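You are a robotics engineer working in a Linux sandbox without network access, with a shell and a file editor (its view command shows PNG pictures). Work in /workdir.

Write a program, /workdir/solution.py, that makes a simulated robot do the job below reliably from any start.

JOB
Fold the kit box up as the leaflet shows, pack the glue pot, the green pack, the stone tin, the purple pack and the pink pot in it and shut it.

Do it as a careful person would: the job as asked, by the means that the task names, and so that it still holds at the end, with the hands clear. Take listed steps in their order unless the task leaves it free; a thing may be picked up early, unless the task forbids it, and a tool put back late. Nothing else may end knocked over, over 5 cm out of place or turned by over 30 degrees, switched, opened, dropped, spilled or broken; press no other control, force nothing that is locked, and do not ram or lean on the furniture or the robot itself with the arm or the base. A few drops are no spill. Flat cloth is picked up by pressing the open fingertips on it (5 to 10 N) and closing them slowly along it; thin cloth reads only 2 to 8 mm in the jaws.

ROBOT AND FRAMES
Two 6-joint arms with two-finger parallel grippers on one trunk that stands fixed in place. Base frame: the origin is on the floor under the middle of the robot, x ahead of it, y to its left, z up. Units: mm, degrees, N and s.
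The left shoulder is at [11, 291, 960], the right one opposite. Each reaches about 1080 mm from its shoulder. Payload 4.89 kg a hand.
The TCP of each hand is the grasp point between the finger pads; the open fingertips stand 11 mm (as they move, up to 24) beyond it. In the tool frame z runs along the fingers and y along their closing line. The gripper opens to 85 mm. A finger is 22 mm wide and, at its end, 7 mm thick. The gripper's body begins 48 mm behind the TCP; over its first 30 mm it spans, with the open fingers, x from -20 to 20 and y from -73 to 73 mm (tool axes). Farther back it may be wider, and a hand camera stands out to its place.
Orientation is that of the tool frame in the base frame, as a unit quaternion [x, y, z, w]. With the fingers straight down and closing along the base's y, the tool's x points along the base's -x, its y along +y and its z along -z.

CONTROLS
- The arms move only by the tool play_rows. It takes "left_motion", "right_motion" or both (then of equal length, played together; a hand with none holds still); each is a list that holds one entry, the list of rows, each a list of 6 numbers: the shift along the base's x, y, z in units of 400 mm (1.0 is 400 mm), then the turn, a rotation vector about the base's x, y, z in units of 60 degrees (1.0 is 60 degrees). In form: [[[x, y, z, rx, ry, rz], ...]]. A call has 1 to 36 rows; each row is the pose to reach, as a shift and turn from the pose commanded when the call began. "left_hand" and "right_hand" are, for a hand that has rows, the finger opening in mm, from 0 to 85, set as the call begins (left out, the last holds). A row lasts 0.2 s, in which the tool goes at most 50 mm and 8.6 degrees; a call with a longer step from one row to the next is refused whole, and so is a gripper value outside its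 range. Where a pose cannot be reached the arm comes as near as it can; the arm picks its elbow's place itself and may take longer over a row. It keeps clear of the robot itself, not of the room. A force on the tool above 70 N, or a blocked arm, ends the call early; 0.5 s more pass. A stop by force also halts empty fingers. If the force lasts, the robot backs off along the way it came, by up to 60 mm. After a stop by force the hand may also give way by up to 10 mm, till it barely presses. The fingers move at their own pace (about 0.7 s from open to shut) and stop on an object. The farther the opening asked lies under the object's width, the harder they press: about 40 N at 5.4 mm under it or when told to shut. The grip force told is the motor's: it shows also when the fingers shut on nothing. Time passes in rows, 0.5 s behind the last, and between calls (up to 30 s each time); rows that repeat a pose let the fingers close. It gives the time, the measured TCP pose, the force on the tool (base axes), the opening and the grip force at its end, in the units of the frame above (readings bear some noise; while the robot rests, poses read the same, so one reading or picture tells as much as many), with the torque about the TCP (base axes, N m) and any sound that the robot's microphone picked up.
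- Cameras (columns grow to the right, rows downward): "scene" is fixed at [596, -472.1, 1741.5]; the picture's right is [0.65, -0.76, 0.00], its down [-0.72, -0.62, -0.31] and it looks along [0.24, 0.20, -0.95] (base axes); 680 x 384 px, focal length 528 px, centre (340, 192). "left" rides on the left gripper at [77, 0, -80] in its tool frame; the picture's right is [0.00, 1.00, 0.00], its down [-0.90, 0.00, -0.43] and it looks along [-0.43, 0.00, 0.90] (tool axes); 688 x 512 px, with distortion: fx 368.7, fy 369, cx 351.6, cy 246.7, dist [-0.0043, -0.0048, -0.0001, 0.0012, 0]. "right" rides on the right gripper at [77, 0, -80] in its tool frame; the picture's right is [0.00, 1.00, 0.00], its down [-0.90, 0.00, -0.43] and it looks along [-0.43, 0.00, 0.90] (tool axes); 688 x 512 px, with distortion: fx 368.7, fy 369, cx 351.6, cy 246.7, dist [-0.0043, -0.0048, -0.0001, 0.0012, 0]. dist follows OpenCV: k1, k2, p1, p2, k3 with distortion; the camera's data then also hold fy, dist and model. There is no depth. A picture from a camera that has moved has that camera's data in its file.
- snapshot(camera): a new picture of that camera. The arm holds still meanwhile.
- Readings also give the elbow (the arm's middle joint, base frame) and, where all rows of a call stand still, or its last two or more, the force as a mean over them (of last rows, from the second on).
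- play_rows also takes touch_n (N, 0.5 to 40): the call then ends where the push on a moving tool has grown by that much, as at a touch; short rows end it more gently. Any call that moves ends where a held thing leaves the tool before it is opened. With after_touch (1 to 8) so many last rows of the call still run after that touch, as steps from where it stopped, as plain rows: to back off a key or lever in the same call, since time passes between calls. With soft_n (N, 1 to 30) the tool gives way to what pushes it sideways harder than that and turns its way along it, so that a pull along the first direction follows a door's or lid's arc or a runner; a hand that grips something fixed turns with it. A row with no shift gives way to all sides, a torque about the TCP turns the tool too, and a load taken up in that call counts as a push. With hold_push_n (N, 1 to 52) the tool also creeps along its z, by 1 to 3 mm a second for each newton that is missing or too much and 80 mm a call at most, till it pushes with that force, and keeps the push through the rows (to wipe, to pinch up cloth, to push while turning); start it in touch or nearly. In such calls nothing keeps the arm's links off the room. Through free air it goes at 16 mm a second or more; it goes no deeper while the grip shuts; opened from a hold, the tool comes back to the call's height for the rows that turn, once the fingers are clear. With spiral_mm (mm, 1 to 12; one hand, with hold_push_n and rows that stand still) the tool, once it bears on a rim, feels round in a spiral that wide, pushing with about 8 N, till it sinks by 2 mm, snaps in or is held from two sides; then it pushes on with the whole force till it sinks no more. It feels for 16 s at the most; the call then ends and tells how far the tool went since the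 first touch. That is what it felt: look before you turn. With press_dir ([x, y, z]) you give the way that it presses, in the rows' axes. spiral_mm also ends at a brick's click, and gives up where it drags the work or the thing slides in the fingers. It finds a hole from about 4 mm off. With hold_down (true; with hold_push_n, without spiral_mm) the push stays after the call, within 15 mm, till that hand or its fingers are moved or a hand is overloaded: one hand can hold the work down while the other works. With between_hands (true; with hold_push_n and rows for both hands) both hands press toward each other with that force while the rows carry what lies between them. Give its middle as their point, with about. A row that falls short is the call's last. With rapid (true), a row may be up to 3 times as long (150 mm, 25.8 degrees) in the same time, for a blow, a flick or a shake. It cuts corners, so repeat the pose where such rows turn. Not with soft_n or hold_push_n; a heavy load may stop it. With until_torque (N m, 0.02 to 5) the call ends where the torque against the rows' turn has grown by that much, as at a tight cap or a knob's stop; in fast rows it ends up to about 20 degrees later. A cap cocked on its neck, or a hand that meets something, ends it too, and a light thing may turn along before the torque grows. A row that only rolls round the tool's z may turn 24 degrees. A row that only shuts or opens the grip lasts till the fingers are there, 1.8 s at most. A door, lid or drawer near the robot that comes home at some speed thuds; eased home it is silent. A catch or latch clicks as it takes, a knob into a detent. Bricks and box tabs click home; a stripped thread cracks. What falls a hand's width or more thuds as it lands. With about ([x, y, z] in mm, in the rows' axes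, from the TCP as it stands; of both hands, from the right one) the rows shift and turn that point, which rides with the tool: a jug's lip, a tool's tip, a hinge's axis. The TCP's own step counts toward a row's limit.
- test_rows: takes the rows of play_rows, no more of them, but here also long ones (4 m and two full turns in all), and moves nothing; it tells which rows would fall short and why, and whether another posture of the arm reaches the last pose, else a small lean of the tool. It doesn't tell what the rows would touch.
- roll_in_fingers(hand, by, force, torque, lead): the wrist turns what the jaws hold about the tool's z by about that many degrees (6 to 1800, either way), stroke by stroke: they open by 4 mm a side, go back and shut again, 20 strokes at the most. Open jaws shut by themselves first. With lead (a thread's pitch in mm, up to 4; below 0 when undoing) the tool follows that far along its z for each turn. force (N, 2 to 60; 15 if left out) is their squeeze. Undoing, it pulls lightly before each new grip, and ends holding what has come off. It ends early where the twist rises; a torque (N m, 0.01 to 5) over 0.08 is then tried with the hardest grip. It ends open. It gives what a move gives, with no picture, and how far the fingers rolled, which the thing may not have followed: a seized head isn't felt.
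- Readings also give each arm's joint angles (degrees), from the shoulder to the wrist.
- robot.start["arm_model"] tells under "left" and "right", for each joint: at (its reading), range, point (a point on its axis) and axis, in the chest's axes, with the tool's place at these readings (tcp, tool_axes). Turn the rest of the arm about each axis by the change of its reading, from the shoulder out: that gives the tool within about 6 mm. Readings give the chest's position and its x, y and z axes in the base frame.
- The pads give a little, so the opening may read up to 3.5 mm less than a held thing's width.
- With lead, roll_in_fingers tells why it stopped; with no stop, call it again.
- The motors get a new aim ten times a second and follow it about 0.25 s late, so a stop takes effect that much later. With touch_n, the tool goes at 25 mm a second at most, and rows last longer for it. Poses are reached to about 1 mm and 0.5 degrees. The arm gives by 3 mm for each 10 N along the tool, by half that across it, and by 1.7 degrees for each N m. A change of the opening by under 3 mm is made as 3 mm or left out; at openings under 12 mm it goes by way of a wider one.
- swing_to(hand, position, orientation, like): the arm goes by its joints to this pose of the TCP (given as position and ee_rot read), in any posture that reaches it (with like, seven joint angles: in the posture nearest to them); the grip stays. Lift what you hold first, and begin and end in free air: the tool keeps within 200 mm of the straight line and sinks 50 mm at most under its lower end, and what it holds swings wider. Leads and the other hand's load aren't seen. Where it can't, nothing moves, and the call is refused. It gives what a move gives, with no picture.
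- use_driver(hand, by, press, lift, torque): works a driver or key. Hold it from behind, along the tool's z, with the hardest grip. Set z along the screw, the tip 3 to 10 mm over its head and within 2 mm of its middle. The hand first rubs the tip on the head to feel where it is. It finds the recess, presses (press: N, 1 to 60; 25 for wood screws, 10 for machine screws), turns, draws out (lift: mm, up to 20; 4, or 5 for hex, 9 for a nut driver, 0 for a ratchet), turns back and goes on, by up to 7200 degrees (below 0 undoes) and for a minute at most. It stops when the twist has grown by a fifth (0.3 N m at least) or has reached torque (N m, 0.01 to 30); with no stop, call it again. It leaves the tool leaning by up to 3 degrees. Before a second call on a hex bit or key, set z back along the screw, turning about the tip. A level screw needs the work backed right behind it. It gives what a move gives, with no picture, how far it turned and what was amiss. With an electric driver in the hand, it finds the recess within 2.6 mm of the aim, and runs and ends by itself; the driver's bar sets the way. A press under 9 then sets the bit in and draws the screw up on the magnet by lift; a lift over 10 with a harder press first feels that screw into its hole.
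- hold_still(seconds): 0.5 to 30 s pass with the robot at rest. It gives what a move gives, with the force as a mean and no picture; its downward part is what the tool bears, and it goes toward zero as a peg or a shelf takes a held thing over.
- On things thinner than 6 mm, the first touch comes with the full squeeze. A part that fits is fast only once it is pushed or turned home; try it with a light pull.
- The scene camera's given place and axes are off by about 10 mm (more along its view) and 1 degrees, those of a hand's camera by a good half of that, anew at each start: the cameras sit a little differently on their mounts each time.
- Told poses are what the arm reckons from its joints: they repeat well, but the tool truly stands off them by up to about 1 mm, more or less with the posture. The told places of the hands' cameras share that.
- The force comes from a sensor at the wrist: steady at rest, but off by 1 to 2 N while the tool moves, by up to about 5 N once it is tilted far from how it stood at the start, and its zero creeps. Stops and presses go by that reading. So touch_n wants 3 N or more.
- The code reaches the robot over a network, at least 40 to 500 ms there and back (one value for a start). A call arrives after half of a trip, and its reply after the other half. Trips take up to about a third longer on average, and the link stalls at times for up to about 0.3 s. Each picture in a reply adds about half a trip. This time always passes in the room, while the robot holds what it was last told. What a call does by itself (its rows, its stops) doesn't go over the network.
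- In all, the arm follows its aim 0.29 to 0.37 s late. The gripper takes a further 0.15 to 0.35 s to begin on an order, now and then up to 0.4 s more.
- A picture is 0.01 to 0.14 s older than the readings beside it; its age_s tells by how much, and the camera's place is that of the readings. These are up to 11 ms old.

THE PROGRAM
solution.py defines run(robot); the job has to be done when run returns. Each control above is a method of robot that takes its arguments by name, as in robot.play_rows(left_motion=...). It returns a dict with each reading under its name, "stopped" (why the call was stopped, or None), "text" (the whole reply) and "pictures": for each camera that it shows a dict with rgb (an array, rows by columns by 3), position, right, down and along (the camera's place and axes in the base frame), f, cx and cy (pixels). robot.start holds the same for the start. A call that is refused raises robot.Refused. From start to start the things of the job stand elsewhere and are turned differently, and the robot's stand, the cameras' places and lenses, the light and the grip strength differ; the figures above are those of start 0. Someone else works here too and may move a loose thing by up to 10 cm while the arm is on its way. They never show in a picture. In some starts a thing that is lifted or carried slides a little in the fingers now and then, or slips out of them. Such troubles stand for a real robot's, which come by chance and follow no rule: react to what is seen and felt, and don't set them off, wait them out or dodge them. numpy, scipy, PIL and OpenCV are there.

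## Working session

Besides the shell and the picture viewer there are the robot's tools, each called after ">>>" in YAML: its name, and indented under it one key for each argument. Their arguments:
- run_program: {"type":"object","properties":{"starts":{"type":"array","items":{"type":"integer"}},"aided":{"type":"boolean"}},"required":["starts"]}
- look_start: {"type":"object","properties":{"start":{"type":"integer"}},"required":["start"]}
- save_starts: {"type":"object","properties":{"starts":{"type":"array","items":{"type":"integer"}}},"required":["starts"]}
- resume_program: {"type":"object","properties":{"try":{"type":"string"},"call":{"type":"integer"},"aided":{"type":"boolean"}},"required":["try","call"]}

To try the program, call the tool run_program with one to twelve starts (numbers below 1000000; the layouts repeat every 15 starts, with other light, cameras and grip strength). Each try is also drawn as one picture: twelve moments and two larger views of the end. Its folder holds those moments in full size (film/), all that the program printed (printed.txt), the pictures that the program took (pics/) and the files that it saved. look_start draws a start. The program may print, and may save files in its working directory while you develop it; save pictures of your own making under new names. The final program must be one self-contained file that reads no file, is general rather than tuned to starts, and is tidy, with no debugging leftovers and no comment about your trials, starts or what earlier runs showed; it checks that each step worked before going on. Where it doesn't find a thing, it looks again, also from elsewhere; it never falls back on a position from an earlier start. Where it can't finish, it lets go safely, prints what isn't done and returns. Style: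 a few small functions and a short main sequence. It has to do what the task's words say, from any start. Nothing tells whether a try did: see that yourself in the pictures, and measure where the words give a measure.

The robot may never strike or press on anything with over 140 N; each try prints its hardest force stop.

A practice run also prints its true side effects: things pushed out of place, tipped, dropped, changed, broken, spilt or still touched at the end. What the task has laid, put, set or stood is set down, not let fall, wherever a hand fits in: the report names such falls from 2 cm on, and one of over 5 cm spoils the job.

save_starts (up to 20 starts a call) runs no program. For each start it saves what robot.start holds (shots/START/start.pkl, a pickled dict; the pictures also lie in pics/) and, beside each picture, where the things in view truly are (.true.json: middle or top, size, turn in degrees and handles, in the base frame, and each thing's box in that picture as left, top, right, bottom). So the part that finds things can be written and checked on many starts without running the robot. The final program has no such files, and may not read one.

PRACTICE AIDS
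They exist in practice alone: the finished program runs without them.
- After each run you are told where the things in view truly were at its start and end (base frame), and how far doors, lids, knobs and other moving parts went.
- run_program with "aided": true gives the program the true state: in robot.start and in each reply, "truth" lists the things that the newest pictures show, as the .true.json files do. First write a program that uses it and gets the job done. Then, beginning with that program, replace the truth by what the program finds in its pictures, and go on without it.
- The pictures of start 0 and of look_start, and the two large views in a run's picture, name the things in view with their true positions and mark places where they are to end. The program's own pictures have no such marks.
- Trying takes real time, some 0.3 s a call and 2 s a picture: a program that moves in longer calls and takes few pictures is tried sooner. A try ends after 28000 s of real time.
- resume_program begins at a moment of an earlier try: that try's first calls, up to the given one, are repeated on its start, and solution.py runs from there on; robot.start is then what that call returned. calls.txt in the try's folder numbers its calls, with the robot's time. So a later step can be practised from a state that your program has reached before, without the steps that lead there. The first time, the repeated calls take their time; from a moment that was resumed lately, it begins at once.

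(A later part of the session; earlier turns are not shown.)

```bash
cd /workdir; ls; cat solution.py; wc -l dev/kit.py; ls runs | tail -15
```

```text
dev
pics
runs
shots
solution.py
start0
import sys; sys.path.insert(0,'/workdir/dev')
import devrun, droptest
def run(robot): devrun.run(robot, droptest.body)
972 dev/kit.py
040_start53
040_start54
040_start55
040_start56
041_start52
042_start60
042_start61
042_start62
042_start63
042_start64
042_start65
042_start66
042_start67
042_start68
042_start69
```

```bash
cd /workdir; sed -n 1,520p dev/kit.py
```

```text
"""Folds the kit box, packs the five things into it and shuts it.

The box's frame has its origin on the table under the middle of the base, y toward the front wall and z up.
One hand holds the card down while the other folds it; the right hand's camera finds and checks everything.
"""
import re
from collections import namedtuple
from itertools import product

import cv2
import numpy as np
from scipy.optimize import least_squares
from scipy.spatial.transform import Rotation as Rot

HANDS = ("left", "right")
SHOULDERS = {"left": np.array([60.0, 420.0, 960.0]), "right": np.array([60.0, -420.0, 960.0])}
UP = np.array([0.0, 0.0, 1.0])
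TIP = 23.6          # shut fingertips beyond the TCP
HALF = 11.0         # half of a finger's width
SET = 0.6           # share of a fold that a crease keeps ...
SET_TIME = 7.0      # ... once it has been held this long
CARD = 0.09         # how much yellower the card is than the table
DESK = 740.0        # a desk's usual height, till this one is measured
TRAY_SIZE, TRAY_HEIGHT = 184.0, 22.0
FOLD_PLACE, PACK_PLACE, WALL = (-30, -361, 0), (-27, -199, 0), -741     # from the middle of the tray
SAG = 19.0          # how far a thing can slide down in the fingers and still be held
LOW, HIGH = (33 + SAG) * UP, (59 + SAG) * UP      # how high things are carried over each other and over the walls

# paint: the share of its width that is coloured, and from which height; hue: its range in degrees;
# spot, heading: its place in the box, which it reaches without passing over another, and the hand's heading there
Item = namedtuple("Item", "name length width height round paint hue vivid spot heading")
ITEMS = (Item("glue pot", 34, 34, 33, True, (0.9, 22), (96, 140), 0.16, (-53, 0, 2), 0),
         Item("green pack", 48, 34, 20, False, (1, 1), (194, 238), 0.2, (-4, -1, 2), 0),
         Item("stone tin", 42, 42, 20, True, (0.86, 20), (-14, 8), 0.26, (-4, -51, 2), -90),
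         Item("purple pack", 44, 32, 22, False, (0.97, 2), (26, 58), 0.12, (48, 0, 2), 0),
         Item("pink pot", 34, 34, 26, True, (0.94, 4), (10, 30), 0.28, (-4, 46, 2), 90))
Sighting = namedtuple("Sighting", "score place yaw")
Grip = namedtuple("Grip", "heading lean width askew")
Flap = namedtuple("Flap", "hinge out length")


class Stuck(Exception):
    """A step did not go as it should."""


# ---------------------------------------------------------------- geometry

def turn(axis, degrees):
    return Rot.from_euler(axis, degrees, degrees=True)


def unit(degrees):
    return np.array([np.cos(np.radians(degrees)), np.sin(np.radians(degrees)), 0.0])


def span(vector):
    """The length of a vector as seen from above."""
    return np.linalg.norm(vector[..., :2], axis=-1)


def grid(xs, ys, z):
    x, y = np.meshgrid(xs, ys, indexing="ij")
    return np.dstack([x, y, np.full(x.shape, float(z))])


def attitude(heading, lean=0.0, roll=0.0):
    """Fingers down, their tips swung by `lean` toward `heading`; at roll 0 the camera trails."""
    return turn("z", heading) * turn("y", -lean) * turn("z", roll) * Rot.from_quat([0, 1, 0, 0])


def tip_depth(gap):
    """How far the fingertips stand beyond the TCP at an opening."""
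    return np.sqrt(57.15 ** 2 - (gap / 2 - 5.5) ** 2) - 33.05


def wrist_joints(hand, pose):
    """The three joints of the wrist, from the hand backward."""
    along, side = pose[1].apply([0, 0, 1]), np.sign(SHOULDERS[hand][1])
    first = pose[0] - 242 * along
    x, y, _ = first - SHOULDERS[hand]
    outward = unit(np.degrees(np.arctan2(y, x) + side * np.arcsin(127 / np.hypot(x, y))) + side * 90)
    back = side * np.cross(outward, along)
    second = first + 100 * back / np.linalg.norm(back)
    return np.array([first, second, second + 127 * outward])


def overreach(hand, pose):
    return np.linalg.norm(wrist_joints(hand, pose)[2] - SHOULDERS[hand]) - 810


def within_reach(hand, pose):
    """The pose, drawn toward the shoulder as far as need be."""
    back = (SHOULDERS[hand] - pose[0]) * (1, 1, 0)
    return pose[0] + back / span(back) * 1.1 * max(0, overreach(hand, pose)), pose[1]


class Frame:
    def __init__(self, x, y, z, yaw):
        self.origin, self.yaw, self.rot = np.array([x, y, z], float), yaw, turn("z", yaw)

    def point(self, local):
        return self.origin + self.rot.apply(local)

    def local(self, point):
        return self.rot.inv().apply(point - self.origin)

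    def pose(self, local, rot, offset=(0, 0, TIP)):
        """The TCP's pose that puts the tool's point `offset` on a point of this frame."""
        rot = self.rot * rot
        return self.point(local) - rot.apply(offset), rot


# ---------------------------------------------------------------- seeing

def outline(corners, height=2):
    """Points at half height and outward normals along one side's edges and along their mirror images."""
    rows = []
    for start, end in zip(np.array(corners, float), np.array(corners[1:], float)):
        length = np.linalg.norm(end - start)
        way = (end - start) / length
        rows += [[(*(start + way * k), height / 2), (way[1], -way[0], 0)] for k in np.arange(3, length - 2, 4)]
    return np.concatenate([rows, np.array(rows) * (-1, 1, 1)])


LID = outline([(0, -330.5), (66, -330.5), (78.5, -286), (83, -279.5), (127, -262), (127, -187), (118, -169),
               (107, -153), (96, -143)])
BODY = outline([(96, -136.7), (126.5, -136.7), (136.3, -117), (136.3, -81), (138, -78), (138, 78), (136.3, 81),
                (136.3, 117), (126.5, 137), (90, 137), (83.3, 142), (80, 189), (0, 190)])
BLANK = np.concatenate([LID, BODY])
TUB = outline([(88.5, -70), (88.5, 82.4), (0, 82.4)], 53)


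class Picture:
    """A hand camera's picture; `card` is 0 on the table, 1 on flat card, 2 on its walls and more on brown things."""

    def __init__(self, data, mount):
        self.data = data
        self.log = np.log(cv2.GaussianBlur(data["rgb"].astype(np.float32), (0, 0), 0.7) + 4)
        yellowness = np.float32([0.5, 0.5, -1])
        lit = self.log[self.log[..., 1] > np.log(45)]
        counts, levels = np.histogram(lit @ yellowness, np.arange(-0.4, 0.6, 0.01))
        counts = np.convolve(counts, (1, 2, 1), "same")
        palest = levels[np.argmax(counts > 0.3 * counts.max())]
        self.white = lit[abs(lit @ yellowness - palest - 0.02) < 0.02].mean(0)
        self.card = (self.log - self.white) @ yellowness / CARD
        self.card[self.log[..., 1] < np.log(35)] = np.nan
        self.remount(mount)

    def remount(self, mount):
        """Correct the camera's told place by a shift and a turn in its own axes."""
        told = np.column_stack([self.data[axis] for axis in ("right", "down", "along")])
        self.eye = self.data["position"] + told @ mount[:3]
        self.axes = told @ Rot.from_rotvec(mount[3:], degrees=True).as_matrix()

    def project(self, points):
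        ray = (points - self.eye) @ self.axes
        x, y = np.moveaxis(ray[..., :2] / np.maximum(ray[..., 2:], 1), -1, 0).clip(-2, 2)
        k1, k2, p1, p2, k3 = self.data["dist"]
        r = np.minimum(x * x + y * y, 2)
        bulge = 1 + r * (k1 + r * (k2 + r * k3))
        u = x * bulge + 2 * p1 * x * y + p2 * (r + 2 * x * x)
        v = y * bulge + 2 * p2 * x * y + p1 * (r + 2 * y * y)
        return np.stack([self.data["cx"] + self.data["f"] * u, self.data["cy"] + self.data["fy"] * v], -1)

    def sample(self, layer, points):
        """A layer's values at a table of points; nan where they are out of sight."""
        return cv2.remap(layer, self.project(points).astype(np.float32), None, cv2.INTER_LINEAR,
                         borderValue=(np.nan,) * 4)


def search_box(picture, near, edges):
    """Roughly the place and turn, about `near`, at which most of the edges part card from something else."""
    tops, normals = edges[::len(edges) // 50, 0] * (1, 1, 2), edges[::len(edges) // 50, 1]
    places = (near.origin + grid(np.arange(-150, 151, 6), np.arange(-150, 151, 6), 0)).reshape(-1, 1, 3)
    best = []
    for yaw in near.yaw + np.arange(-54, 55, 3):
        inner, outer = (picture.sample(picture.card, places + turn("z", yaw).apply(tops + side * normals))
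                        for side in (-5, 5))
        scores = ((abs(inner - 1.5) < 1) & (abs(outer - 1.5) > 1)).sum(1)
        best.append((scores.max(), *places[scores.argmax(), 0], yaw))
    return Frame(*max(best)[1:])


def match_edges(picture, box, edges, reach):
    """The edge points that show as a clean step from card to table, with each step's pixel and direction."""
    normals = box.rot.apply(edges[:, 1])
    facing = ((picture.eye - box.point(edges[:, 0])) * normals).sum(1) > 0
    local = edges[:, 0] * np.where(facing[:, None], (1, 1, 0), (1, 1, 2))
    steps = np.arange(-reach - 4, reach + 4.1, 0.5)
    card = picture.sample(picture.card, box.point(local)[:, None] + steps[:, None] * normals[:, None]).clip(max=1.3)
    inner, outer = card[:, :5].mean(1), card[:, -5:].mean(1)
    clean = (inner > 0.55) & (abs(outer) < 0.45) & (inner - outer > 0.6) & np.isfinite(card.sum(1))
    share = ((card - outer[:, None])[clean] / (inner - outer)[clean, None]).clip(-0.1, 1.1)
    found = box.point(local)[clean] + normals[clean] * (share.sum(1, keepdims=True) - len(steps) / 2) / 2
    pixels = picture.project(found)
    along = picture.project(found + np.cross(normals[clean], UP)) - pixels
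    return local[clean], pixels, along[:, ::-1] * (1, -1) / span(along)[:, None]


def fit_box(pictures, box, edges, calibrate=False):
    """The box that fits the edges, the share of them that it explains and, to calibrate, the camera's mount."""
    def frame(guess):
        return Frame(*guess[:2], box.origin[2], guess[2])

    def misses(guess):
        for picture in pictures if calibrate else ():
            picture.remount(guess[3:])
        return np.concatenate([((picture.project(frame(guess).point(points)) - pixels) * across).sum(1)
                               for picture, (points, pixels, across) in zip(pictures, matches)])

    guess = np.array([*box.origin[:2], box.yaw, *np.zeros(6 if calibrate else 0)])
    for picture in pictures if calibrate else ():
        picture.remount(guess[3:])
    for reach in (12, 12, 6, 3, 3):
        matches = [match_edges(picture, frame(guess), edges, reach) for picture in pictures]
        if sum(len(points) for points, _, _ in matches) > 20:
            guess = least_squares(misses, guess, loss="cauchy", f_scale=reach / 4).x
    return frame(guess), (abs(misses(guess)) < 1.5).sum() / len(edges) / len(pictures), guess[3:]


def find_box(picture, near, edges):
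    box, share, _ = fit_box([picture], near, edges)
    if share < 0.6:
        box, share, _ = max(fit_box([picture], search_box(picture, near, edges), edges), (box, share, None),
                            key=lambda fit: fit[1])
    return box if share > 0.4 else None


def find_tray(picture, table):
    """The foot of the middle of the brown patch that has the tray's size."""
    spots = grid(np.arange(400, 1100, 2), np.arange(-300, 500, 2), table + TRAY_HEIGHT)
    card = picture.sample(picture.card, spots)
    brown = cv2.morphologyEx((card > 2).astype(np.uint8), cv2.MORPH_CLOSE, np.ones((7, 7)))
    for patch in cv2.findContours(brown, cv2.RETR_EXTERNAL, cv2.CHAIN_APPROX_SIMPLE)[0]:
        (column, row), size, _ = cv2.minAreaRect(patch)
        if np.allclose(np.multiply(size, 2), TRAY_SIZE, atol=25):
            return spots[round(row), round(column)] - UP * TRAY_HEIGHT
    return None


def silhouette(item, yaw, eye, level):
    """The item's coloured part, as `eye` sees it on the plane at `level`; all from the middle of its foot."""
    share, lowest = item.paint
    rim = [unit(a) for a in range(0, 360, 15)] if item.round else list(product((1, -1), (1, -1), (0,)))
    rim = turn("z", yaw).apply(np.array(rim) * (item.length, item.width, 0) * share / 2)
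    rays = np.vstack([rim + UP * lowest, rim + UP * item.height]) - eye
    return cv2.convexHull((eye + rays * (level - eye[2]) / rays[:, 2:])[:, :2].astype(np.float32))


def find_item(picture, item, spots):
    """The patch of the item's colour that is most like it in shape; `spots` is a millimetre grid on the table."""
    level = (item.paint[1] + item.height) / 2
    red, green, blue = np.moveaxis(picture.sample(picture.log, spots + UP * level) - picture.white, -1, 0)
    hue = (np.degrees(np.arctan2(blue - green, red - green)) + 90) % 360 - 90
    mask = (hue > item.hue[0]) & (hue < item.hue[1]) & (np.hypot(red - green, blue - green) > item.vivid)
    mask = cv2.morphologyEx(mask.astype(np.uint8), cv2.MORPH_OPEN, np.ones((3, 3)))
    mask = cv2.morphologyEx(mask, cv2.MORPH_CLOSE, np.ones((5, 5)))
    best = Sighting(0, None, 0)
    for patch in cv2.findContours(mask, cv2.RETR_EXTERNAL, cv2.CHAIN_APPROX_SIMPLE)[0]:
        if not 300 < cv2.contourArea(patch) < 4000:
            continue
        hull = cv2.convexHull(patch[..., ::-1].astype(np.float32))
        moments = cv2.moments(hull)
        middle = np.float32([moments["m10"], moments["m01"], 0]) / np.float32(moments["m00"])
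        place = spots[0, 0] + middle
        for yaw in (0,) if item.round else range(-90, 90, 2):
            shape = silhouette(item, yaw, picture.eye - place, level)
            shared = cv2.intersectConvexConvex(hull - middle[:2], shape)[0]
            score = shared / (moments["m00"] + cv2.contourArea(shape) - shared)
            if score > best.score:
                best = Sighting(score, place, yaw)
    return best


class Eye:
    """The right hand's camera, and where it has seen things."""

    def __init__(self, arms):
        self.arms, self.mount, self.table = arms, np.zeros(6), DESK
        self.box = self.tray = None
        self.seen = {}

    def shoot(self, target, heading=0, lean=None, distance=380):
        """A picture with the target in the middle of the field that the fingers leave free."""
        target = np.array([*target[:2], self.table])
        if self.tray is not None:
            target[1] = max(target[1], self.tray[1] + WALL + 230)
        if lean is None:
            lean = max(-14, (span(target - SHOULDERS["right"]) - 830) / 8)
        rot = attitude(heading, lean)
        self.arms.move("right", (target - rot.apply(np.array([-0.24, 0, 0.97]) * distance + (77, 0, -80)), rot),
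                       gap=85, rest=1)
        return Picture(self.arms.robot.snapshot(camera="right")["pictures"]["right"], self.mount)

    def survey(self):
        """Find the tray and the flat blank; the blank, seen from all sides, also calibrates the camera."""
        for target in ((730, 40), (730, 120), (730, -80), (850, 40)):
            overview = self.shoot(target, 0, 10, 400)
            self.tray = find_tray(overview, self.table)
            if self.tray is not None:
                break
        else:
            raise Stuck("the tray is not to be seen")
        middle = self.tray + FOLD_PLACE + (55, 0, 0)
        pictures = [self.shoot(middle + (0, y, 0), heading, lean, distance) for y, heading, lean, distance in
                    ((10, 0, 25, 300), (-70, 50, 5, 380), (-40, -60, 15, 400), (-10, 0, -10, 430))]
        for guess in [search_box(picture, Frame(*middle, 0), BLANK) for picture in reversed(pictures)]:
            box, share, _ = fit_box(pictures, guess, BLANK, True)
            if share > 0.4:
                break
        else:
            raise Stuck("the blank is not to be seen")
        self.table = self.arms.feel_height("right", box.origin) - 2
        self.arms.move("right", (self.tray + (0, WALL + 230, 230), attitude(0)))
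        self.arms.correct_height("left", self.table + 2 - self.arms.feel_height("left", box.point((0, 110, 0))))
        self.box, _, self.mount = fit_box(pictures, Frame(*box.origin[:2], self.table, box.yaw), BLANK, True)
        overview.remount(self.mount)
        tray = find_tray(overview, self.table)
        self.tray = np.array([*(self.tray if tray is None else tray)[:2], self.table])
        for picture in (overview, *pictures):
            self.note_items(picture)

    def find_box(self, edges):
        spot = (-70, 60, 0) if edges is TUB else (0, -150, 0)
        for aside in ((0, 0, 0), (70, -70, 0), (70, 50, 0)):
            box = find_box(self.shoot(self.box.point(spot) + aside), self.box, edges)
            if box:
                self.box = box
                return
        raise Stuck("the box is not to be seen")

    def is_bare(self, *points, lean=None):
        """Whether no card is to be seen at these points of the box's frame, at a first or a second look."""
        points = self.box.point(points)
        patches = points[:, None] + grid((-3, 0, 3), (-8, -4, 0, 4, 8), 0).reshape(-1, 3)
        for aside in (0, 30):
            picture = self.shoot(points.mean(0) + (aside, 0, 0), lean=lean)
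            card = picture.sample(picture.card, patches)
            if (((card > 0.72) & (card < 2.7)).mean(1) < 0.5).all():
                return True
        return False

    def note_items(self, picture):
        spots = self.tray + grid(np.arange(-140, 420), np.arange(WALL, -20), 1)
        found = {item: find_item(picture, item, spots) for item in ITEMS}
        self.seen.update({item: sighting for item, sighting in found.items() if sighting.score > 0.82})
        return found

    def find_item(self, item):
        """Look where the item was last, then all over the table, till it is seen whole."""
        targets = [self.seen.pop(item).place] if item in self.seen else []
        targets += [self.tray + (x, y, 0) for x, y in ((220, -250), (220, -500), (-30, -200), (130, -380), (130, -100))]
        sightings = []
        for target in targets:
            sightings.append(self.note_items(self.shoot(target))[item])
            if item in self.seen:
                return self.seen[item]
        best = max(sightings, key=lambda sighting: sighting.score)
        if best.score < 0.5:
            raise Stuck(f"the {item.name} is not to be seen")
        self.seen[item] = best
        return best


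# ---------------------------------------------------------------- moving

class Arms:
    def __init__(self, robot):
        self.robot, self.state = robot, robot.start
        self.correction = {hand: np.zeros(3) for hand in HANDS}
        self.aim = {hand: self.pose(hand) for hand in HANDS}
        self.asked = {hand: self.gap(hand) for hand in HANDS}
        self.pressing, self.clicks = set(), 0

    def pose(self, hand):
        return self.state[hand + "_position"] + self.correction[hand], Rot.from_quat(self.state[hand + "_ee_rot"])

    def correct_height(self, hand, by):
        self.correction[hand] += by * UP
        self.aim[hand] = self.aim[hand][0] + by * UP, self.aim[hand][1]

    def force(self, hand):
        return np.array(self.state[hand + "_force"], float)

    def gap(self, hand):
        return self.state[hand + "_finger_gap"]

    def holds(self, hand):
        return self.gap(hand) > self.asked[hand] + 1.5

    def play(self, paths, **options):
        """One call with a row for each pose of each hand's path; gives the reason if it fell short."""
        paths = {hand: [within_reach(hand, pose) for pose in path] for hand, path in paths.items()}
        for hand, path in paths.items():
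            self.asked[hand] = options.get(hand + "_hand", self.asked[hand])
            start, start_rot = self.aim[hand]
            rows = [[*(place - start) / 400, *(rot * start_rot.inv()).as_rotvec(degrees=True) / 60] for place, rot in path]
            options[hand + "_motion"] = [np.array(rows).tolist()]
        self.state = self.robot.play_rows(**options)
        self.clicks += self.state.get("heard", "").count("click")
        why = self.state["stopped"] or next((key for key in self.state if "out of reach" in key), "")
        self.aim.update({hand: self.pose(hand) for hand in HANDS} if why else
                        {hand: path[-1] for hand, path in paths.items()})
        return why

    def move(self, hand, *poses, step=40.0, gap=None, rest=0, touch=None):
        """Go through the poses on straight lines; with `touch`, tells whether something was met."""
        path = [self.aim[hand]]
        for place, rot in poses:
            start, start_rot = path[-1]
            swing = (rot * start_rot.inv()).as_rotvec()
            count = int(max(np.linalg.norm(place - start) / step, np.linalg.norm(swing) / 0.135)) + 1
            path += [(start + (place - start) * k, Rot.from_rotvec(swing * k) * start_rot)
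                     for k in np.arange(1, count + 1) / count]
        path = path[1:] + path[-1:] * rest
        options = {name: float(value) for name, value in ((hand + "_hand", gap), ("touch_n", touch)) if value is not None}
        for first in range(0, len(path), 36):
            why = self.play({hand: path[first:first + 36]}, **options)
            if "left the tool" in why:
                row = re.search(r"row (\d+)", why)
                return self.move(hand, *path[first + int(row[1]) - 1 if row else -1:], step=step, touch=touch)
            if why and touch and "as was asked" in why:
                return True
            if why:
                raise Stuck(why)
        return False

    def shift(self, hand, by, **how):
        place, rot = self.aim[hand]
        return self.move(hand, (place + by, rot), **how)

    def travel(self, hand, pose, height, gap=None):
        """Rise to `height`, cross over and stop above the pose."""
        place, rot = self.aim[hand]
        self.move(hand, (np.array([*place[:2], max(place[2], height)]), rot),
                  (np.array([*pose[0][:2], max(pose[0][2], height)]), pose[1]), gap=gap)

    def grip(self, hand, gap):
        self.move(hand, gap=min(gap, 85), rest=5)

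    def wait(self, seconds):
        self.state = self.robot.hold_still(seconds=seconds)

    def feel_height(self, hand, place):
        """The height at which the shut fingertips meet something, about `place`."""
        rot = attitude(0 if hand == "right" else -45, 20)
        corner = rot.apply([HALF, 0, TIP])
        self.move(hand, (place - corner + 90 * UP, rot), (place - corner + 25 * UP, rot), gap=0)
        if not self.shift(hand, -50 * UP, step=4, touch=5):
            raise Stuck("the table is not to be felt")
        height = self.pose(hand)[0][2] + corner[2]
        self.shift(hand, 60 * UP)
        return height

    def downward(self, hand):
        """The way to press so that the arm's give does not drag the work sideways."""
        back = (SHOULDERS[hand] - self.aim[hand][0]) * (1, 1, 0)
        way = 0.16 * back / span(back) - UP
        return way / np.linalg.norm(way)

    def press(self, hand, newtons):
        """Press down, and keep pressing while the other hand works."""
        self.pressing.add(hand)
        self.play({hand: [self.aim[hand]] * 8}, hold_push_n=newtons, hold_down=True,
                  press_dir=self.downward(hand).tolist())

    def let_up(self, hand):
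        if hand in self.pressing:
            self.pressing.remove(hand)
            self.shift(hand, -45 * self.downward(hand), step=8, rest=1)
            self.aim[hand] = self.pose(hand)[0], self.aim[hand][1]


# ---------------------------------------------------------------- folding

class Folder:
    """The hands' work on the card, for a box that stands at `box`."""

    def __init__(self, arms, box):
        self.arms, self.box = arms, box

    def reach(self, hand, pose, gap=0, above=15.0, height=100):
        self.arms.travel(hand, pose, self.box.origin[2] + height, gap)
        self.arms.move(hand, (pose[0] + UP * above, pose[1]))

    def hold(self, hand, spot, rot):
        pose = self.box.pose([*spot, 2 + HALF * abs(rot.apply([1, 0, 0])[2])], rot)
        self.reach(hand, pose)
        self.arms.move(hand, pose, step=6)
        self.arms.press(hand, 45)

    def slide(self, goal, front):
        """Draw the card to the goal and square it, with one fingertip on the lid and one at `front`."""
        def at(hand, share, depth):
            frame = Frame(*(self.box.origin + (goal - self.box.origin) * share), self.box.yaw * (1 - share))
            if hand == "left":
                return frame.pose((0, front + depth / 8, 7 - depth), attitude(-75, 28))
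            return frame.pose((0, -190 - depth / 8, 5.5 - depth), attitude(-70, 18))

        def course(hand):
            """The hand that has farther to go presses harder."""
            depth = 4 + 7 * ways[hand] / max(ways.values())
            shares = np.linspace(0, 1 + 2 / max(ways.values()), 26)
            return ([at(hand, 0, d) for d in (-9, -3, 3, depth, depth)] + [at(hand, share, depth) for share in shares]
                    + [at(hand, shares[-1], d) for d in (3, -3, -15)])

        ways = {hand: span(at(hand, 1, 0)[0] - at(hand, 0, 0)[0]) for hand in HANDS}
        for hand in reversed(HANDS):
            self.reach(hand, at(hand, 0, 0))
        self.arms.play({hand: course(hand) for hand in HANDS})

    def on_flap(self, flap, rot, u, z):
        """The pose that has the finger's leading edge `u` outside the flap's hinge and `z` over the table."""
        lead = (-HALF * np.sign(rot.apply([1, 0, 0]) @ flap.out), 0, TIP)
        return self.box.pose(np.array([*flap.hinge, 0]) + flap.out * u + UP * z, rot, lead)

    def pry(self, hand, flap, rot):
        """Catch the edge of a flap that lies on the table and lift it by friction."""
        out = self.box.rot.apply(flap.out)
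        for squeeze in (15, 18, 21, 24):
```

```bash
cd /workdir; sed -n 520,1000p dev/kit.py
```

```text
        for squeeze in (15, 18, 21, 24):
            self.reach(hand, self.on_flap(flap, rot, flap.length + 8, 0), height=100 if squeeze == 15 else 50)
            self.arms.move(hand, self.on_flap(flap, rot, flap.length + 8, -2), step=5)
            for radius in flap.length - np.arange(2, 14, 2):
                self.arms.move(hand, self.on_flap(flap, rot, radius, -2), step=4, rest=1)
                if self.arms.force(hand) @ out > 6:
                    break
            radius -= (squeeze - self.arms.force(hand) @ out) / 3
            arc = [(radius - a / 15) * unit(a) for a in (0, 3, 6, 10, 14, 19, 24, 30, 37, 45)]
            self.arms.move(hand, *[self.on_flap(flap, rot, u, z - 2) for u, z, _ in arc], rest=10)
            caught = self.arms.force(hand) @ (out + UP) > 5
            u, z, _ = (flap.length + 10) * unit(45)
            self.arms.move(hand, self.on_flap(flap, rot, u, z), self.on_flap(flap, rot, flap.length + 10, z), step=8)
            if caught:
                break

    def crease(self, hand, flap, rot, angle, start=17, clear=8):
        """Get under a raised flap, fold it over to `angle` and hold it there till the crease has set."""
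        def at(a):
            c, s, _ = unit(a)
            if a < 90:
                return self.on_flap(flap, rot, flap.length * c + s - 2 * c, flap.length * s - 12)
            return self.on_flap(flap, rot, (flap.length - 12) * c + s, 1 + (flap.length - 12) * s - c)

        self.arms.move(hand, *[self.on_flap(flap, rot, flap.length + clear, z) for z in (30, 3)], step=12)
        self.arms.move(hand, *[at(a) for a in np.linspace(start, angle, 24)])
        self.arms.wait(SET_TIME)
        self.arms.move(hand, *[at(a) for a in np.linspace(angle, angle * SET - 25, 8)])

    def ear(self, hand, sx, sy, rot):
        def at(a):
            c, s, _ = unit(a)
            along, push = np.array([-sx * s, sy * c, 0]), np.array([-sx * c, -sy * s, 0])
            x, y = np.abs(push @ rot.as_matrix()[:, :2])
            finger = 1 + max(HALF * x + 6.5 * y, 7.5 * x + 13 * y)
            return self.box.pose((86 * sx, 77.5 * sy, 22) + along * 42 - push * finger, rot)

        self.reach(hand, at(-55), above=45)
        self.arms.move(hand, at(-55), step=12)
        self.arms.move(hand, *[at(a) for a in np.linspace(-45, 145, 28)])
        self.arms.wait(SET_TIME)
        self.arms.move(hand, *[at(a) for a in np.linspace(145, 145 * SET - 15, 8)])
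        self.arms.shift(hand, UP * 50, step=15)

    def side(self, sx):
        out = np.array([sx, 0, 0])
        self.hold("left", (-22 * sx, 20), attitude(-90, 28))
        self.pry("right", Flap((86 * sx, 20), out, 51.5), attitude(0))
        self.crease("right", Flap((86 * sx, -45), out, 51.5), attitude(0), 158)

    def back_ears(self):
        self.hold("left", (0, 35), attitude(-90, 28))
        for sx in (1, -1):
            self.ear("right", sx, -1, attitude(0))

    def front_ears(self):
        self.hold("right", (0, -35), attitude(90, 25))
        for sx in (1, -1):
            self.ear("left", sx, 1, attitude(-45, 22, -45) if sx > 0 else attitude(-90, 8))

    def front_panel(self, hinge, length, angle):
        flap = Flap((0, hinge), unit(90), length)
        self.hold("right", (0, -35), attitude(90, 25))
        self.pry("left", flap, attitude(-90))
        self.crease("left", flap, attitude(-90), angle)
        self.arms.shift("left", self.box.rot.apply([0, 20, 10]))

    def press_home(self, pose, gap):
        """Press till the tabs click; a tight pinch brakes the wall, and a slack one lets the tabs miss their slots."""
        clicks = self.arms.clicks
        for newtons in (33, 39, 46, 52):
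            self.arms.let_up("right")
            self.arms.grip("left", gap)
            self.arms.move("right", pose, step=5)
            self.arms.press("right", newtons)
            if self.arms.clicks > clicks:
                break
            gap += 1.2 if self.arms.state["left_finger_force"] > 8 else -1.5

    def lock_front(self):
        """Roll the inner wall down between the left fingers, then press its tabs home with the right."""
        def at(u, z, lean, gap=32):
            rot = attitude(-90, lean, 90)
            side = np.sign(rot.apply([0, 1, 0])[1])
            return self.box.pose((-35, 80.5 + u, z), rot, (0, side * gap / 2, tip_depth(gap)))

        self.hold("right", (0, -35), attitude(90, 25))
        self.reach("left", at(65, 38, 50), gap=32, above=30, height=120)
        self.arms.move("left", at(65, 38, 50), at(30, 38, 50), at(1, 41, 50), at(1, 41, 25), at(1, 41, 0), at(1, 18, 0),
                       step=6)
        for gap, z in ((24, 15), (17, 13), (8.5, 12)):
            self.arms.move("left", at(1, z, 0, gap), gap=gap, rest=6)
        self.arms.let_up("right")
        rot = attitude(180, 30, -90)
        self.arms.move("right", self.box.pose((62, 0, 90), rot), self.box.pose((62, 77, 72), rot))
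        self.press_home(self.box.pose((62, 77, 60), rot), gap)
        self.arms.grip("left", 25)
        self.arms.shift("left", UP * 70, step=15)
        self.arms.let_up("right")
        self.arms.move("right", self.box.pose((62, -60, 110), rot))

    def wing(self, sx):
        out = np.array([sx, 0, 0])
        self.hold("left", (-20 * sx, -170), attitude(-90, 20))
        self.pry("right", Flap((82 * sx, -200), out, 43), attitude(0))
        self.crease("right", Flap((82 * sx, -245), out, 43), attitude(0), 165)

    def lid_flap(self):
        self.hold("left", (0, -170), attitude(-90, 20))
        self.pry("right", Flap((0, -285), unit(-90), 44), attitude(90))
        self.crease("right", Flap((35, -285), unit(-90), 44), attitude(90), 108)

    def back_wall(self):
        """Lift the lid by its flap till a finger fits under it, then crease the back wall upright."""
        def at(angle):
            c, s, _ = unit(angle)
            return self.box.pose((0, -80 - 205.5 * c, 1 + 205.5 * s), attitude(-90, 0.6 * angle, 90), (0, 0, TIP + 14))

        self.hold("left", (0, 15), attitude(-90, 28))
        self.reach("right", at(0), gap=50, above=45)
        self.arms.move("right", at(0), step=10)
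        self.arms.grip("right", 0)
        self.arms.move("right", *[at(a) for a in np.linspace(2, 42, 16)], rest=10)
        self.arms.move("right", *[at(a) for a in np.linspace(42, 22, 6)])
        self.arms.grip("right", 50)
        self.arms.shift("right", self.arms.aim["right"][1].apply([0, 0, -50]), step=15)
        self.arms.travel("right", self.box.pose((0, -335, 100), attitude(90)), self.box.origin[2] + 160, gap=0)
        self.crease("right", Flap((0, -80), unit(-90), 206), attitude(90), 91, start=6, clear=40)

    def shut(self):
        """The open right hand swings the back wall and the lid over, while the left one tucks the flap in."""
        def behind(y, z, lean):
            rot = attitude(90, lean, -90)
            return self.box.pose((0, y, z), rot, (0, 49.5 * np.sign(rot.apply([0, 1, 0])[1]), tip_depth(85)))

        def on_wall(angle):
            c, s, _ = unit(angle)
            return behind(-83 - 206 * c, 206 * s - 20, max(0, 0.875 * (angle - 50)))

        def on_lid(slope):
            c, s, _ = unit(slope)
            lean = min(35, slope + 15)
            lift = 1 + 7 * max(0, unit(lean - slope)[1])
            reach = 80 + 8 * np.clip(1 - slope / 20, 0, 1)
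            return behind(-80 + reach * c - lift * s, 54 + reach * s + lift * c, lean)

        def by_flap(y, z):
            return self.box.pose((0, y, z), attitude(-90, 18), (-HALF, 0, TIP))

        def on_flap(slope, fold):
            return by_flap(*((-80, 54, 0) + 152 * unit(slope) + 26 * unit(slope - fold) + unit(slope - fold + 90))[:2])

        top = self.box.pose((0, 81.5, 54), attitude(-90, 30))
        self.arms.move("right", behind(-300, 200, 0), gap=85)
        self.reach("left", top, height=120)
        self.arms.move("left", top, step=6)
        self.arms.press("left", 15)
        self.arms.move("right", behind(-300, 50, 0), *map(on_wall, np.linspace(20, 90, 18)))
        self.arms.move("right", on_lid(90), step=10)
        self.arms.move("right", *map(on_lid, np.linspace(87, 38, 16)))
        self.arms.let_up("left")
        self.arms.move("left", by_flap(125, 80), step=15)
        self.arms.move("right", *map(on_lid, np.linspace(35, 21, 8)))
        self.arms.move("left", *[on_flap(21, fold) for fold in np.linspace(45, 114, 16)])
        self.arms.move("left", *[on_flap(slope, 114) for slope in np.linspace(20, 15, 6)])
        self.arms.move("right", *map(on_lid, np.linspace(20, 10, 6)))
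        self.arms.shift("left", self.box.rot.apply([0, 40, 10]), step=6)
        self.arms.move("right", *map(on_lid, np.linspace(9, -3, 8)))
        self.arms.wait(SET_TIME)
        self.arms.shift("right", self.box.rot.apply([0, -15, 60]), step=8)


# ---------------------------------------------------------------- packing

def grip_pose(item, place, grip):
    """The pose that has the item standing at `place` between the ends of the pads."""
    c, s, _ = unit(grip.lean)
    rot = attitude(grip.heading, grip.lean)
    height = max(5, item.height - 17) + HALF * s + 7 * c
    return place + UP * height - rot.apply([0, 0, tip_depth(grip.width) - 7]), rot


def hand_balls(pose, width):
    """Centres and radii of balls round the right hand's open fingertips, knuckles, camera and three wrist joints."""
    corners = [(HALF, width / 2 + 18, 15), (-HALF, width / 2 + 18, 15), (20, 73, -60), (-20, 73, -60), (100, 22, -80)]
    hand = pose[0] + pose[1].apply(np.vstack([corners, np.multiply(corners, (1, -1, 1))]))
    return np.vstack([hand, wrist_joints("right", pose)]), np.array([0] * len(hand) + [45, 45, 63])


class Packer:
    """The right hand's work on the things, by what the eye has seen."""

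    def __init__(self, arms, eye):
        self.arms, self.eye = arms, eye
        self.box_stands = False

    def room(self, item, points, radii):
        """How far the balls keep from the other things, the box's walls and its open lid."""
        x, y, z = self.eye.box.local(points).T
        gaps = [z - radii + 8]
        if self.box_stands:
            gaps.append(np.maximum(abs(np.maximum(abs(x) - 86, abs(y) - 77)), z - 54) - radii)
            gaps.append(np.max([abs(x) - 86, abs(y + 187) - 68, z - np.minimum(164, -0.73 * y)], axis=0) - radii)
        for other, sighting in self.eye.seen.items():
            if other is not item:
                radius = np.hypot(other.length, 0 if other.round else other.width) / 2
                gaps.append(np.maximum(span(points - sighting.place) - radius, z - other.height - 6) - radii)
        return np.min(gaps)

    def cost(self, item, place, grip):
        """Low for an upright grip within reach and with room round it, endless with the wrist at the room's wall."""
        pose = grip_pose(item, place, grip)
        points, radii = hand_balls(pose, grip.width)
        if points[-3, 1] < self.eye.tray[1] + WALL + 190:
            return np.inf
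        crowding, strain = max(0, 8 - self.room(item, points, radii)), max(0, 6 + overreach("right", pose))
        return grip.lean + abs(grip.heading) / 20 + 2 * abs(grip.askew) + 4 * crowding + 12 * strain

    def plan(self, item, *goals):
        """The best grip here and at the goals; a pack may have to be taken askew."""
        _, place, yaw = self.eye.seen[item]
        if item.round:
            ways = [(heading, item.width, 0) for heading in range(-140, 141, 10)]
        else:
            ways = [(yaw + 90 * quarter + askew, (item.width, item.length)[quarter % 2], askew)
                    for quarter in range(-2, 3) for askew in range(-30, 31, 10)]
        grips = [Grip(heading, lean, width, askew) for heading, width, askew in ways if abs(heading) <= 140
                 for lean in range(0, 46, 3)]
        cost, grip = min((max(self.cost(item, at, grip) for at in (place, *goals)), grip) for grip in grips)
        if cost == np.inf:
            raise Stuck(f"the {item.name} is out of reach")
        return grip

    def free_spot(self, item):
        """A place on the table that is clear of the box's way and of the other things, and easy to reach."""
        spots = (self.eye.tray + grid(np.arange(175, 290, 5), np.arange(WALL + 205, -140, 5), 0)).reshape(-1, 3)
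        costs = span(spots - self.eye.seen[item].place) / 10 + np.maximum(0, span(spots - SHOULDERS["right"]) - 890)
        costs += 20 * np.maximum(0, 185 - self.eye.box.local(spots)[:, 0])
        for other, sighting in self.eye.seen.items():
            if other is not item:
                costs += 20 * np.maximum(0, 72 - span(spots - sighting.place))
        return spots[costs.argmin()]

    def check_hold(self):
        if not self.arms.holds("right"):
            raise Stuck("it is not in the fingers")

    def grasp(self, item, grip):
        place, rot = grip_pose(item, self.eye.seen[item].place, grip)
        back = rot.apply([0, 0, -1])
        self.arms.move("right", (place + 90 * back, rot), (place + 45 * back, rot), gap=grip.width + 18 + abs(grip.askew) / 3)
        if self.arms.move("right", (place, rot), step=5, rest=1, touch=8):
            raise Stuck("something is in the fingers' way")
        for gap in range(grip.width - 4, 14, -4):
            self.arms.grip("right", gap)
            if self.arms.holds("right"):
                break
        self.check_hold()

    def release(self):
        self.arms.grip("right", self.arms.gap("right") + 12)
        self.arms.shift("right", 20 * UP + self.arms.aim["right"][1].apply([0, 0, -50]), step=12)

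    def draw_nearer(self, item, grip):
        """Draw a far item over the table; if its middle is out of reach, by its near side."""
        self.grasp(item, grip)
        self.arms.shift("right", UP - 40 * unit(grip.heading), step=5, touch=8)
        self.release()

    def lower(self, by):
        """Go down till the thing in the fingers stands; tells whether that was as low as it should be."""
        floor = self.arms.aim["right"][0][2] - by
        self.arms.shift("right", -(by + 3) * UP, step=5, touch=6)
        return self.arms.pose("right")[0][2] < floor + SAG + 2

    def carry(self, item, grip, route):
        """Take the item by the route's places and headings and set it down; bring it back if that place is taken."""
        self.grasp(item, grip)
        place, rot = self.arms.aim["right"]
        lift = [(place + 30 * UP, rot), (place + 30 * UP + rot.apply([0, 0, -22]), rot)]
        way = [grip_pose(item, at, grip._replace(heading=heading)) for at, heading in route]
        self.arms.move("right", *lift, step=10)
        self.arms.move("right", *way, step=25)
        self.check_hold()
        end = route[-1][0]
        if self.lower(end[2] - self.eye.table):
            self.eye.seen[item] = self.eye.seen[item]._replace(place=np.array([*end[:2], self.eye.table]))
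        else:
            self.arms.move("right", *reversed(lift + way), step=25)
            self.lower(30)
        self.release()

    def put_aside(self, item):
        spot = self.free_spot(item)
        grip = self.plan(item, spot)
        if overreach("right", grip_pose(item, self.eye.seen[item].place, grip)) > 0:
            return self.draw_nearer(item, grip)
        self.carry(item, grip, [(spot + LOW, grip.heading + grip.askew)])

    def put_in(self, item):
        """Take the item round the open lid to its place in the box; an awkward one is first moved or turned."""
        box, place, grip = self.eye.box, self.eye.seen[item].place, self.plan(item)
        x, y, _ = box.local(place)
        if grip.lean > 18 and x > 170:
            return self.draw_nearer(item, grip)
        if grip.askew and x > 86:
            return self.put_aside(item)
        goal, heading, ways = box.point(item.spot), box.yaw + item.heading + grip.askew, [place + HIGH]
        if y < -95:
            clear = 100 - box.local(hand_balls(grip_pose(item, box.origin, grip), grip.width)[0][:-3])[:, 0].min()
            ways = [box.point((max(x, clear), y, 0)) + LOW, box.point((clear, -95, 0)) + LOW]
        entry = box.point((135, item.spot[1], 0)) if x > 86 or y < -95 else (place + goal) / 2
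        self.carry(item, grip, [(way, grip.heading) for way in ways]
                   + [(entry + HIGH, (grip.heading + heading) / 2), (goal + HIGH, heading)])


# ---------------------------------------------------------------- the job

class Job:
    def __init__(self, robot):
        self.arms = Arms(robot)
        self.eye = Eye(self.arms)
        self.packer = Packer(self.arms, self.eye)
        self.task = "find the things"

    def withdraw(self):
        """Park the left hand and lift the right one off the box."""
        for hand in HANDS:
            self.arms.let_up(hand)
        self.arms.travel("left", (np.array([560, 290, self.eye.table + 220]), attitude(0)), self.eye.table + 130)
        self.arms.shift("right", UP * max(0, self.eye.table + 200 - self.arms.aim["right"][0][2]))

    def let_go(self):
        """Set down what the right hand may hold, open both hands and lift them."""
        if self.arms.gap("right") > 20 and self.arms.holds("right"):
            self.packer.lower(90)
        for hand in HANDS:
            self.arms.let_up(hand)
            if self.arms.aim[hand][0][2] < self.eye.table + 190:
                self.arms.grip(hand, self.arms.gap(hand) + 16)
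                self.arms.shift(hand, 20 * UP + self.arms.aim[hand][1].apply([0, 0, -50]), step=12)

    def achieve(self, task, step, done, tries=3):
        """Repeat a step till it is seen to have worked."""
        self.task = task
        for _ in range(tries):
            try:
                step()
            except Stuck as trouble:
                print(f"Trouble in the step '{task}': {trouble}")
                self.let_go()
            self.withdraw()
            if done():
                return print("Done:", task)
        raise Stuck("it did not work in several goes")

    def find_box(self, edges):
        """Hands for the box as it now stands, with the right one out of the left one's way."""
        self.eye.find_box(edges)
        self.arms.move("right", (self.eye.tray + (0, WALL + 230, 230), attitude(0)))
        return Folder(self.arms, self.eye.box)

    def settle(self, edges, place, slack=7, front=20):
        """Find the box and, if it is to stand at a place and is off by more than `slack`, slide it there."""
        hands = self.find_box(edges)
        for _ in range(0 if place is None else 3):
            goal = self.eye.tray + place
            if span(goal - hands.box.origin) < slack and abs(hands.box.yaw) < slack / 2.5:
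                break
            hands.slide(goal, front)
            self.eye.box = Frame(*goal, 0)
            self.withdraw()
            hands = self.find_box(edges)
        return hands

    def fold(self, task, edges, place, step, *bare, **how):
        """Do a fold, after which there is to be no card at the points `bare`."""
        self.achieve(task, lambda: step(self.settle(edges, place, slack=18)), lambda: self.eye.is_bare(*bare, **how))

    def put_aside_unless(self, item, is_fine):
        def done():
            return is_fine(self.eye.find_item(item).place)

        if not done():
            self.achieve(f"move the {item.name} to a better place", lambda: self.packer.put_aside(item), done, 5)

    def prepare(self):
        """Find everything, draw the blank to where both hands reach it, and the things to where the right one does."""
        def is_clear(place):
            return place[0] > self.eye.tray[0] + 162

        self.withdraw()
        self.eye.survey()
        self.withdraw()
        for item in ITEMS:
            if item not in self.eye.seen or not is_clear(self.eye.seen[item].place):
                self.put_aside_unless(item, is_clear)
        self.settle(LID, FOLD_PLACE, front=165)
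        for item in ITEMS:
            self.put_aside_unless(item, lambda place: is_clear(place) and self.packer.plan(item).lean <= 12)

    def fold_tub(self):
        def fold(task, step, *bare):
            self.fold(task, LID, FOLD_PLACE, step, *bare)

        ear_places = (-108, -101, -94, -87, 87, 94, 101, 108)
        fold("raise the far side", lambda hands: hands.side(1), (120, 0, 0))
        fold("raise the near side", lambda hands: hands.side(-1), (-120, 0, 0))
        fold("fold the back ears in", Folder.back_ears, *[(x, -112, 30) for x in ear_places])
        fold("fold the front ears in", Folder.front_ears, *[(x, 112, 30) for x in ear_places])
        fold("crease the inner wall", lambda hands: hands.front_panel(137, 53, 150), (0, 172, 0))
        fold("raise the front wall", lambda hands: hands.front_panel(80.5, 59.5, 88), (0, 134, 0))
        fold("lock the front wall", Folder.lock_front, (0, 97, 0))

    def fold_lid(self):
        def fold(task, step, *bare):
            self.fold(task, TUB, PACK_PLACE, step, *bare)

        self.settle(LID, PACK_PLACE)
        fold("fold the lid's flap", Folder.lid_flap, (0, -322, 0))
        fold("fold the far wing", lambda hands: hands.wing(1), (112, -225, 0))
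        fold("fold the near wing", lambda hands: hands.wing(-1), (-112, -225, 0))
        fold("raise the back wall", Folder.back_wall, (0, -285, 0))
        self.packer.box_stands = True

    def pack(self, item):
        def is_packed():
            self.eye.find_box(TUB)
            return span(self.eye.find_item(item).place - self.eye.box.point(item.spot)) < 8

        if not is_packed():
            self.achieve(f"pack the {item.name}", lambda: self.packer.put_in(item), is_packed, 7)

    def shut(self):
        self.fold("shut the lid", TUB, None, Folder.shut, *[(84, y, 65) for y in (55, -20, -75, -130)], lean=28)


def run(robot):
    job = Job(robot)
    try:
        job.prepare()
        job.fold_tub()
        job.fold_lid()
        for item in ITEMS:
            job.pack(item)
        job.shut()
    except (Stuck, robot.Refused) as trouble:
        print(f"Not done: {job.task} ({trouble}), and all that follows it.")
        try:
            job.let_go()
            job.withdraw()
        except (Stuck, robot.Refused) as trouble:
            print("The hands could not be drawn back:", trouble)
```

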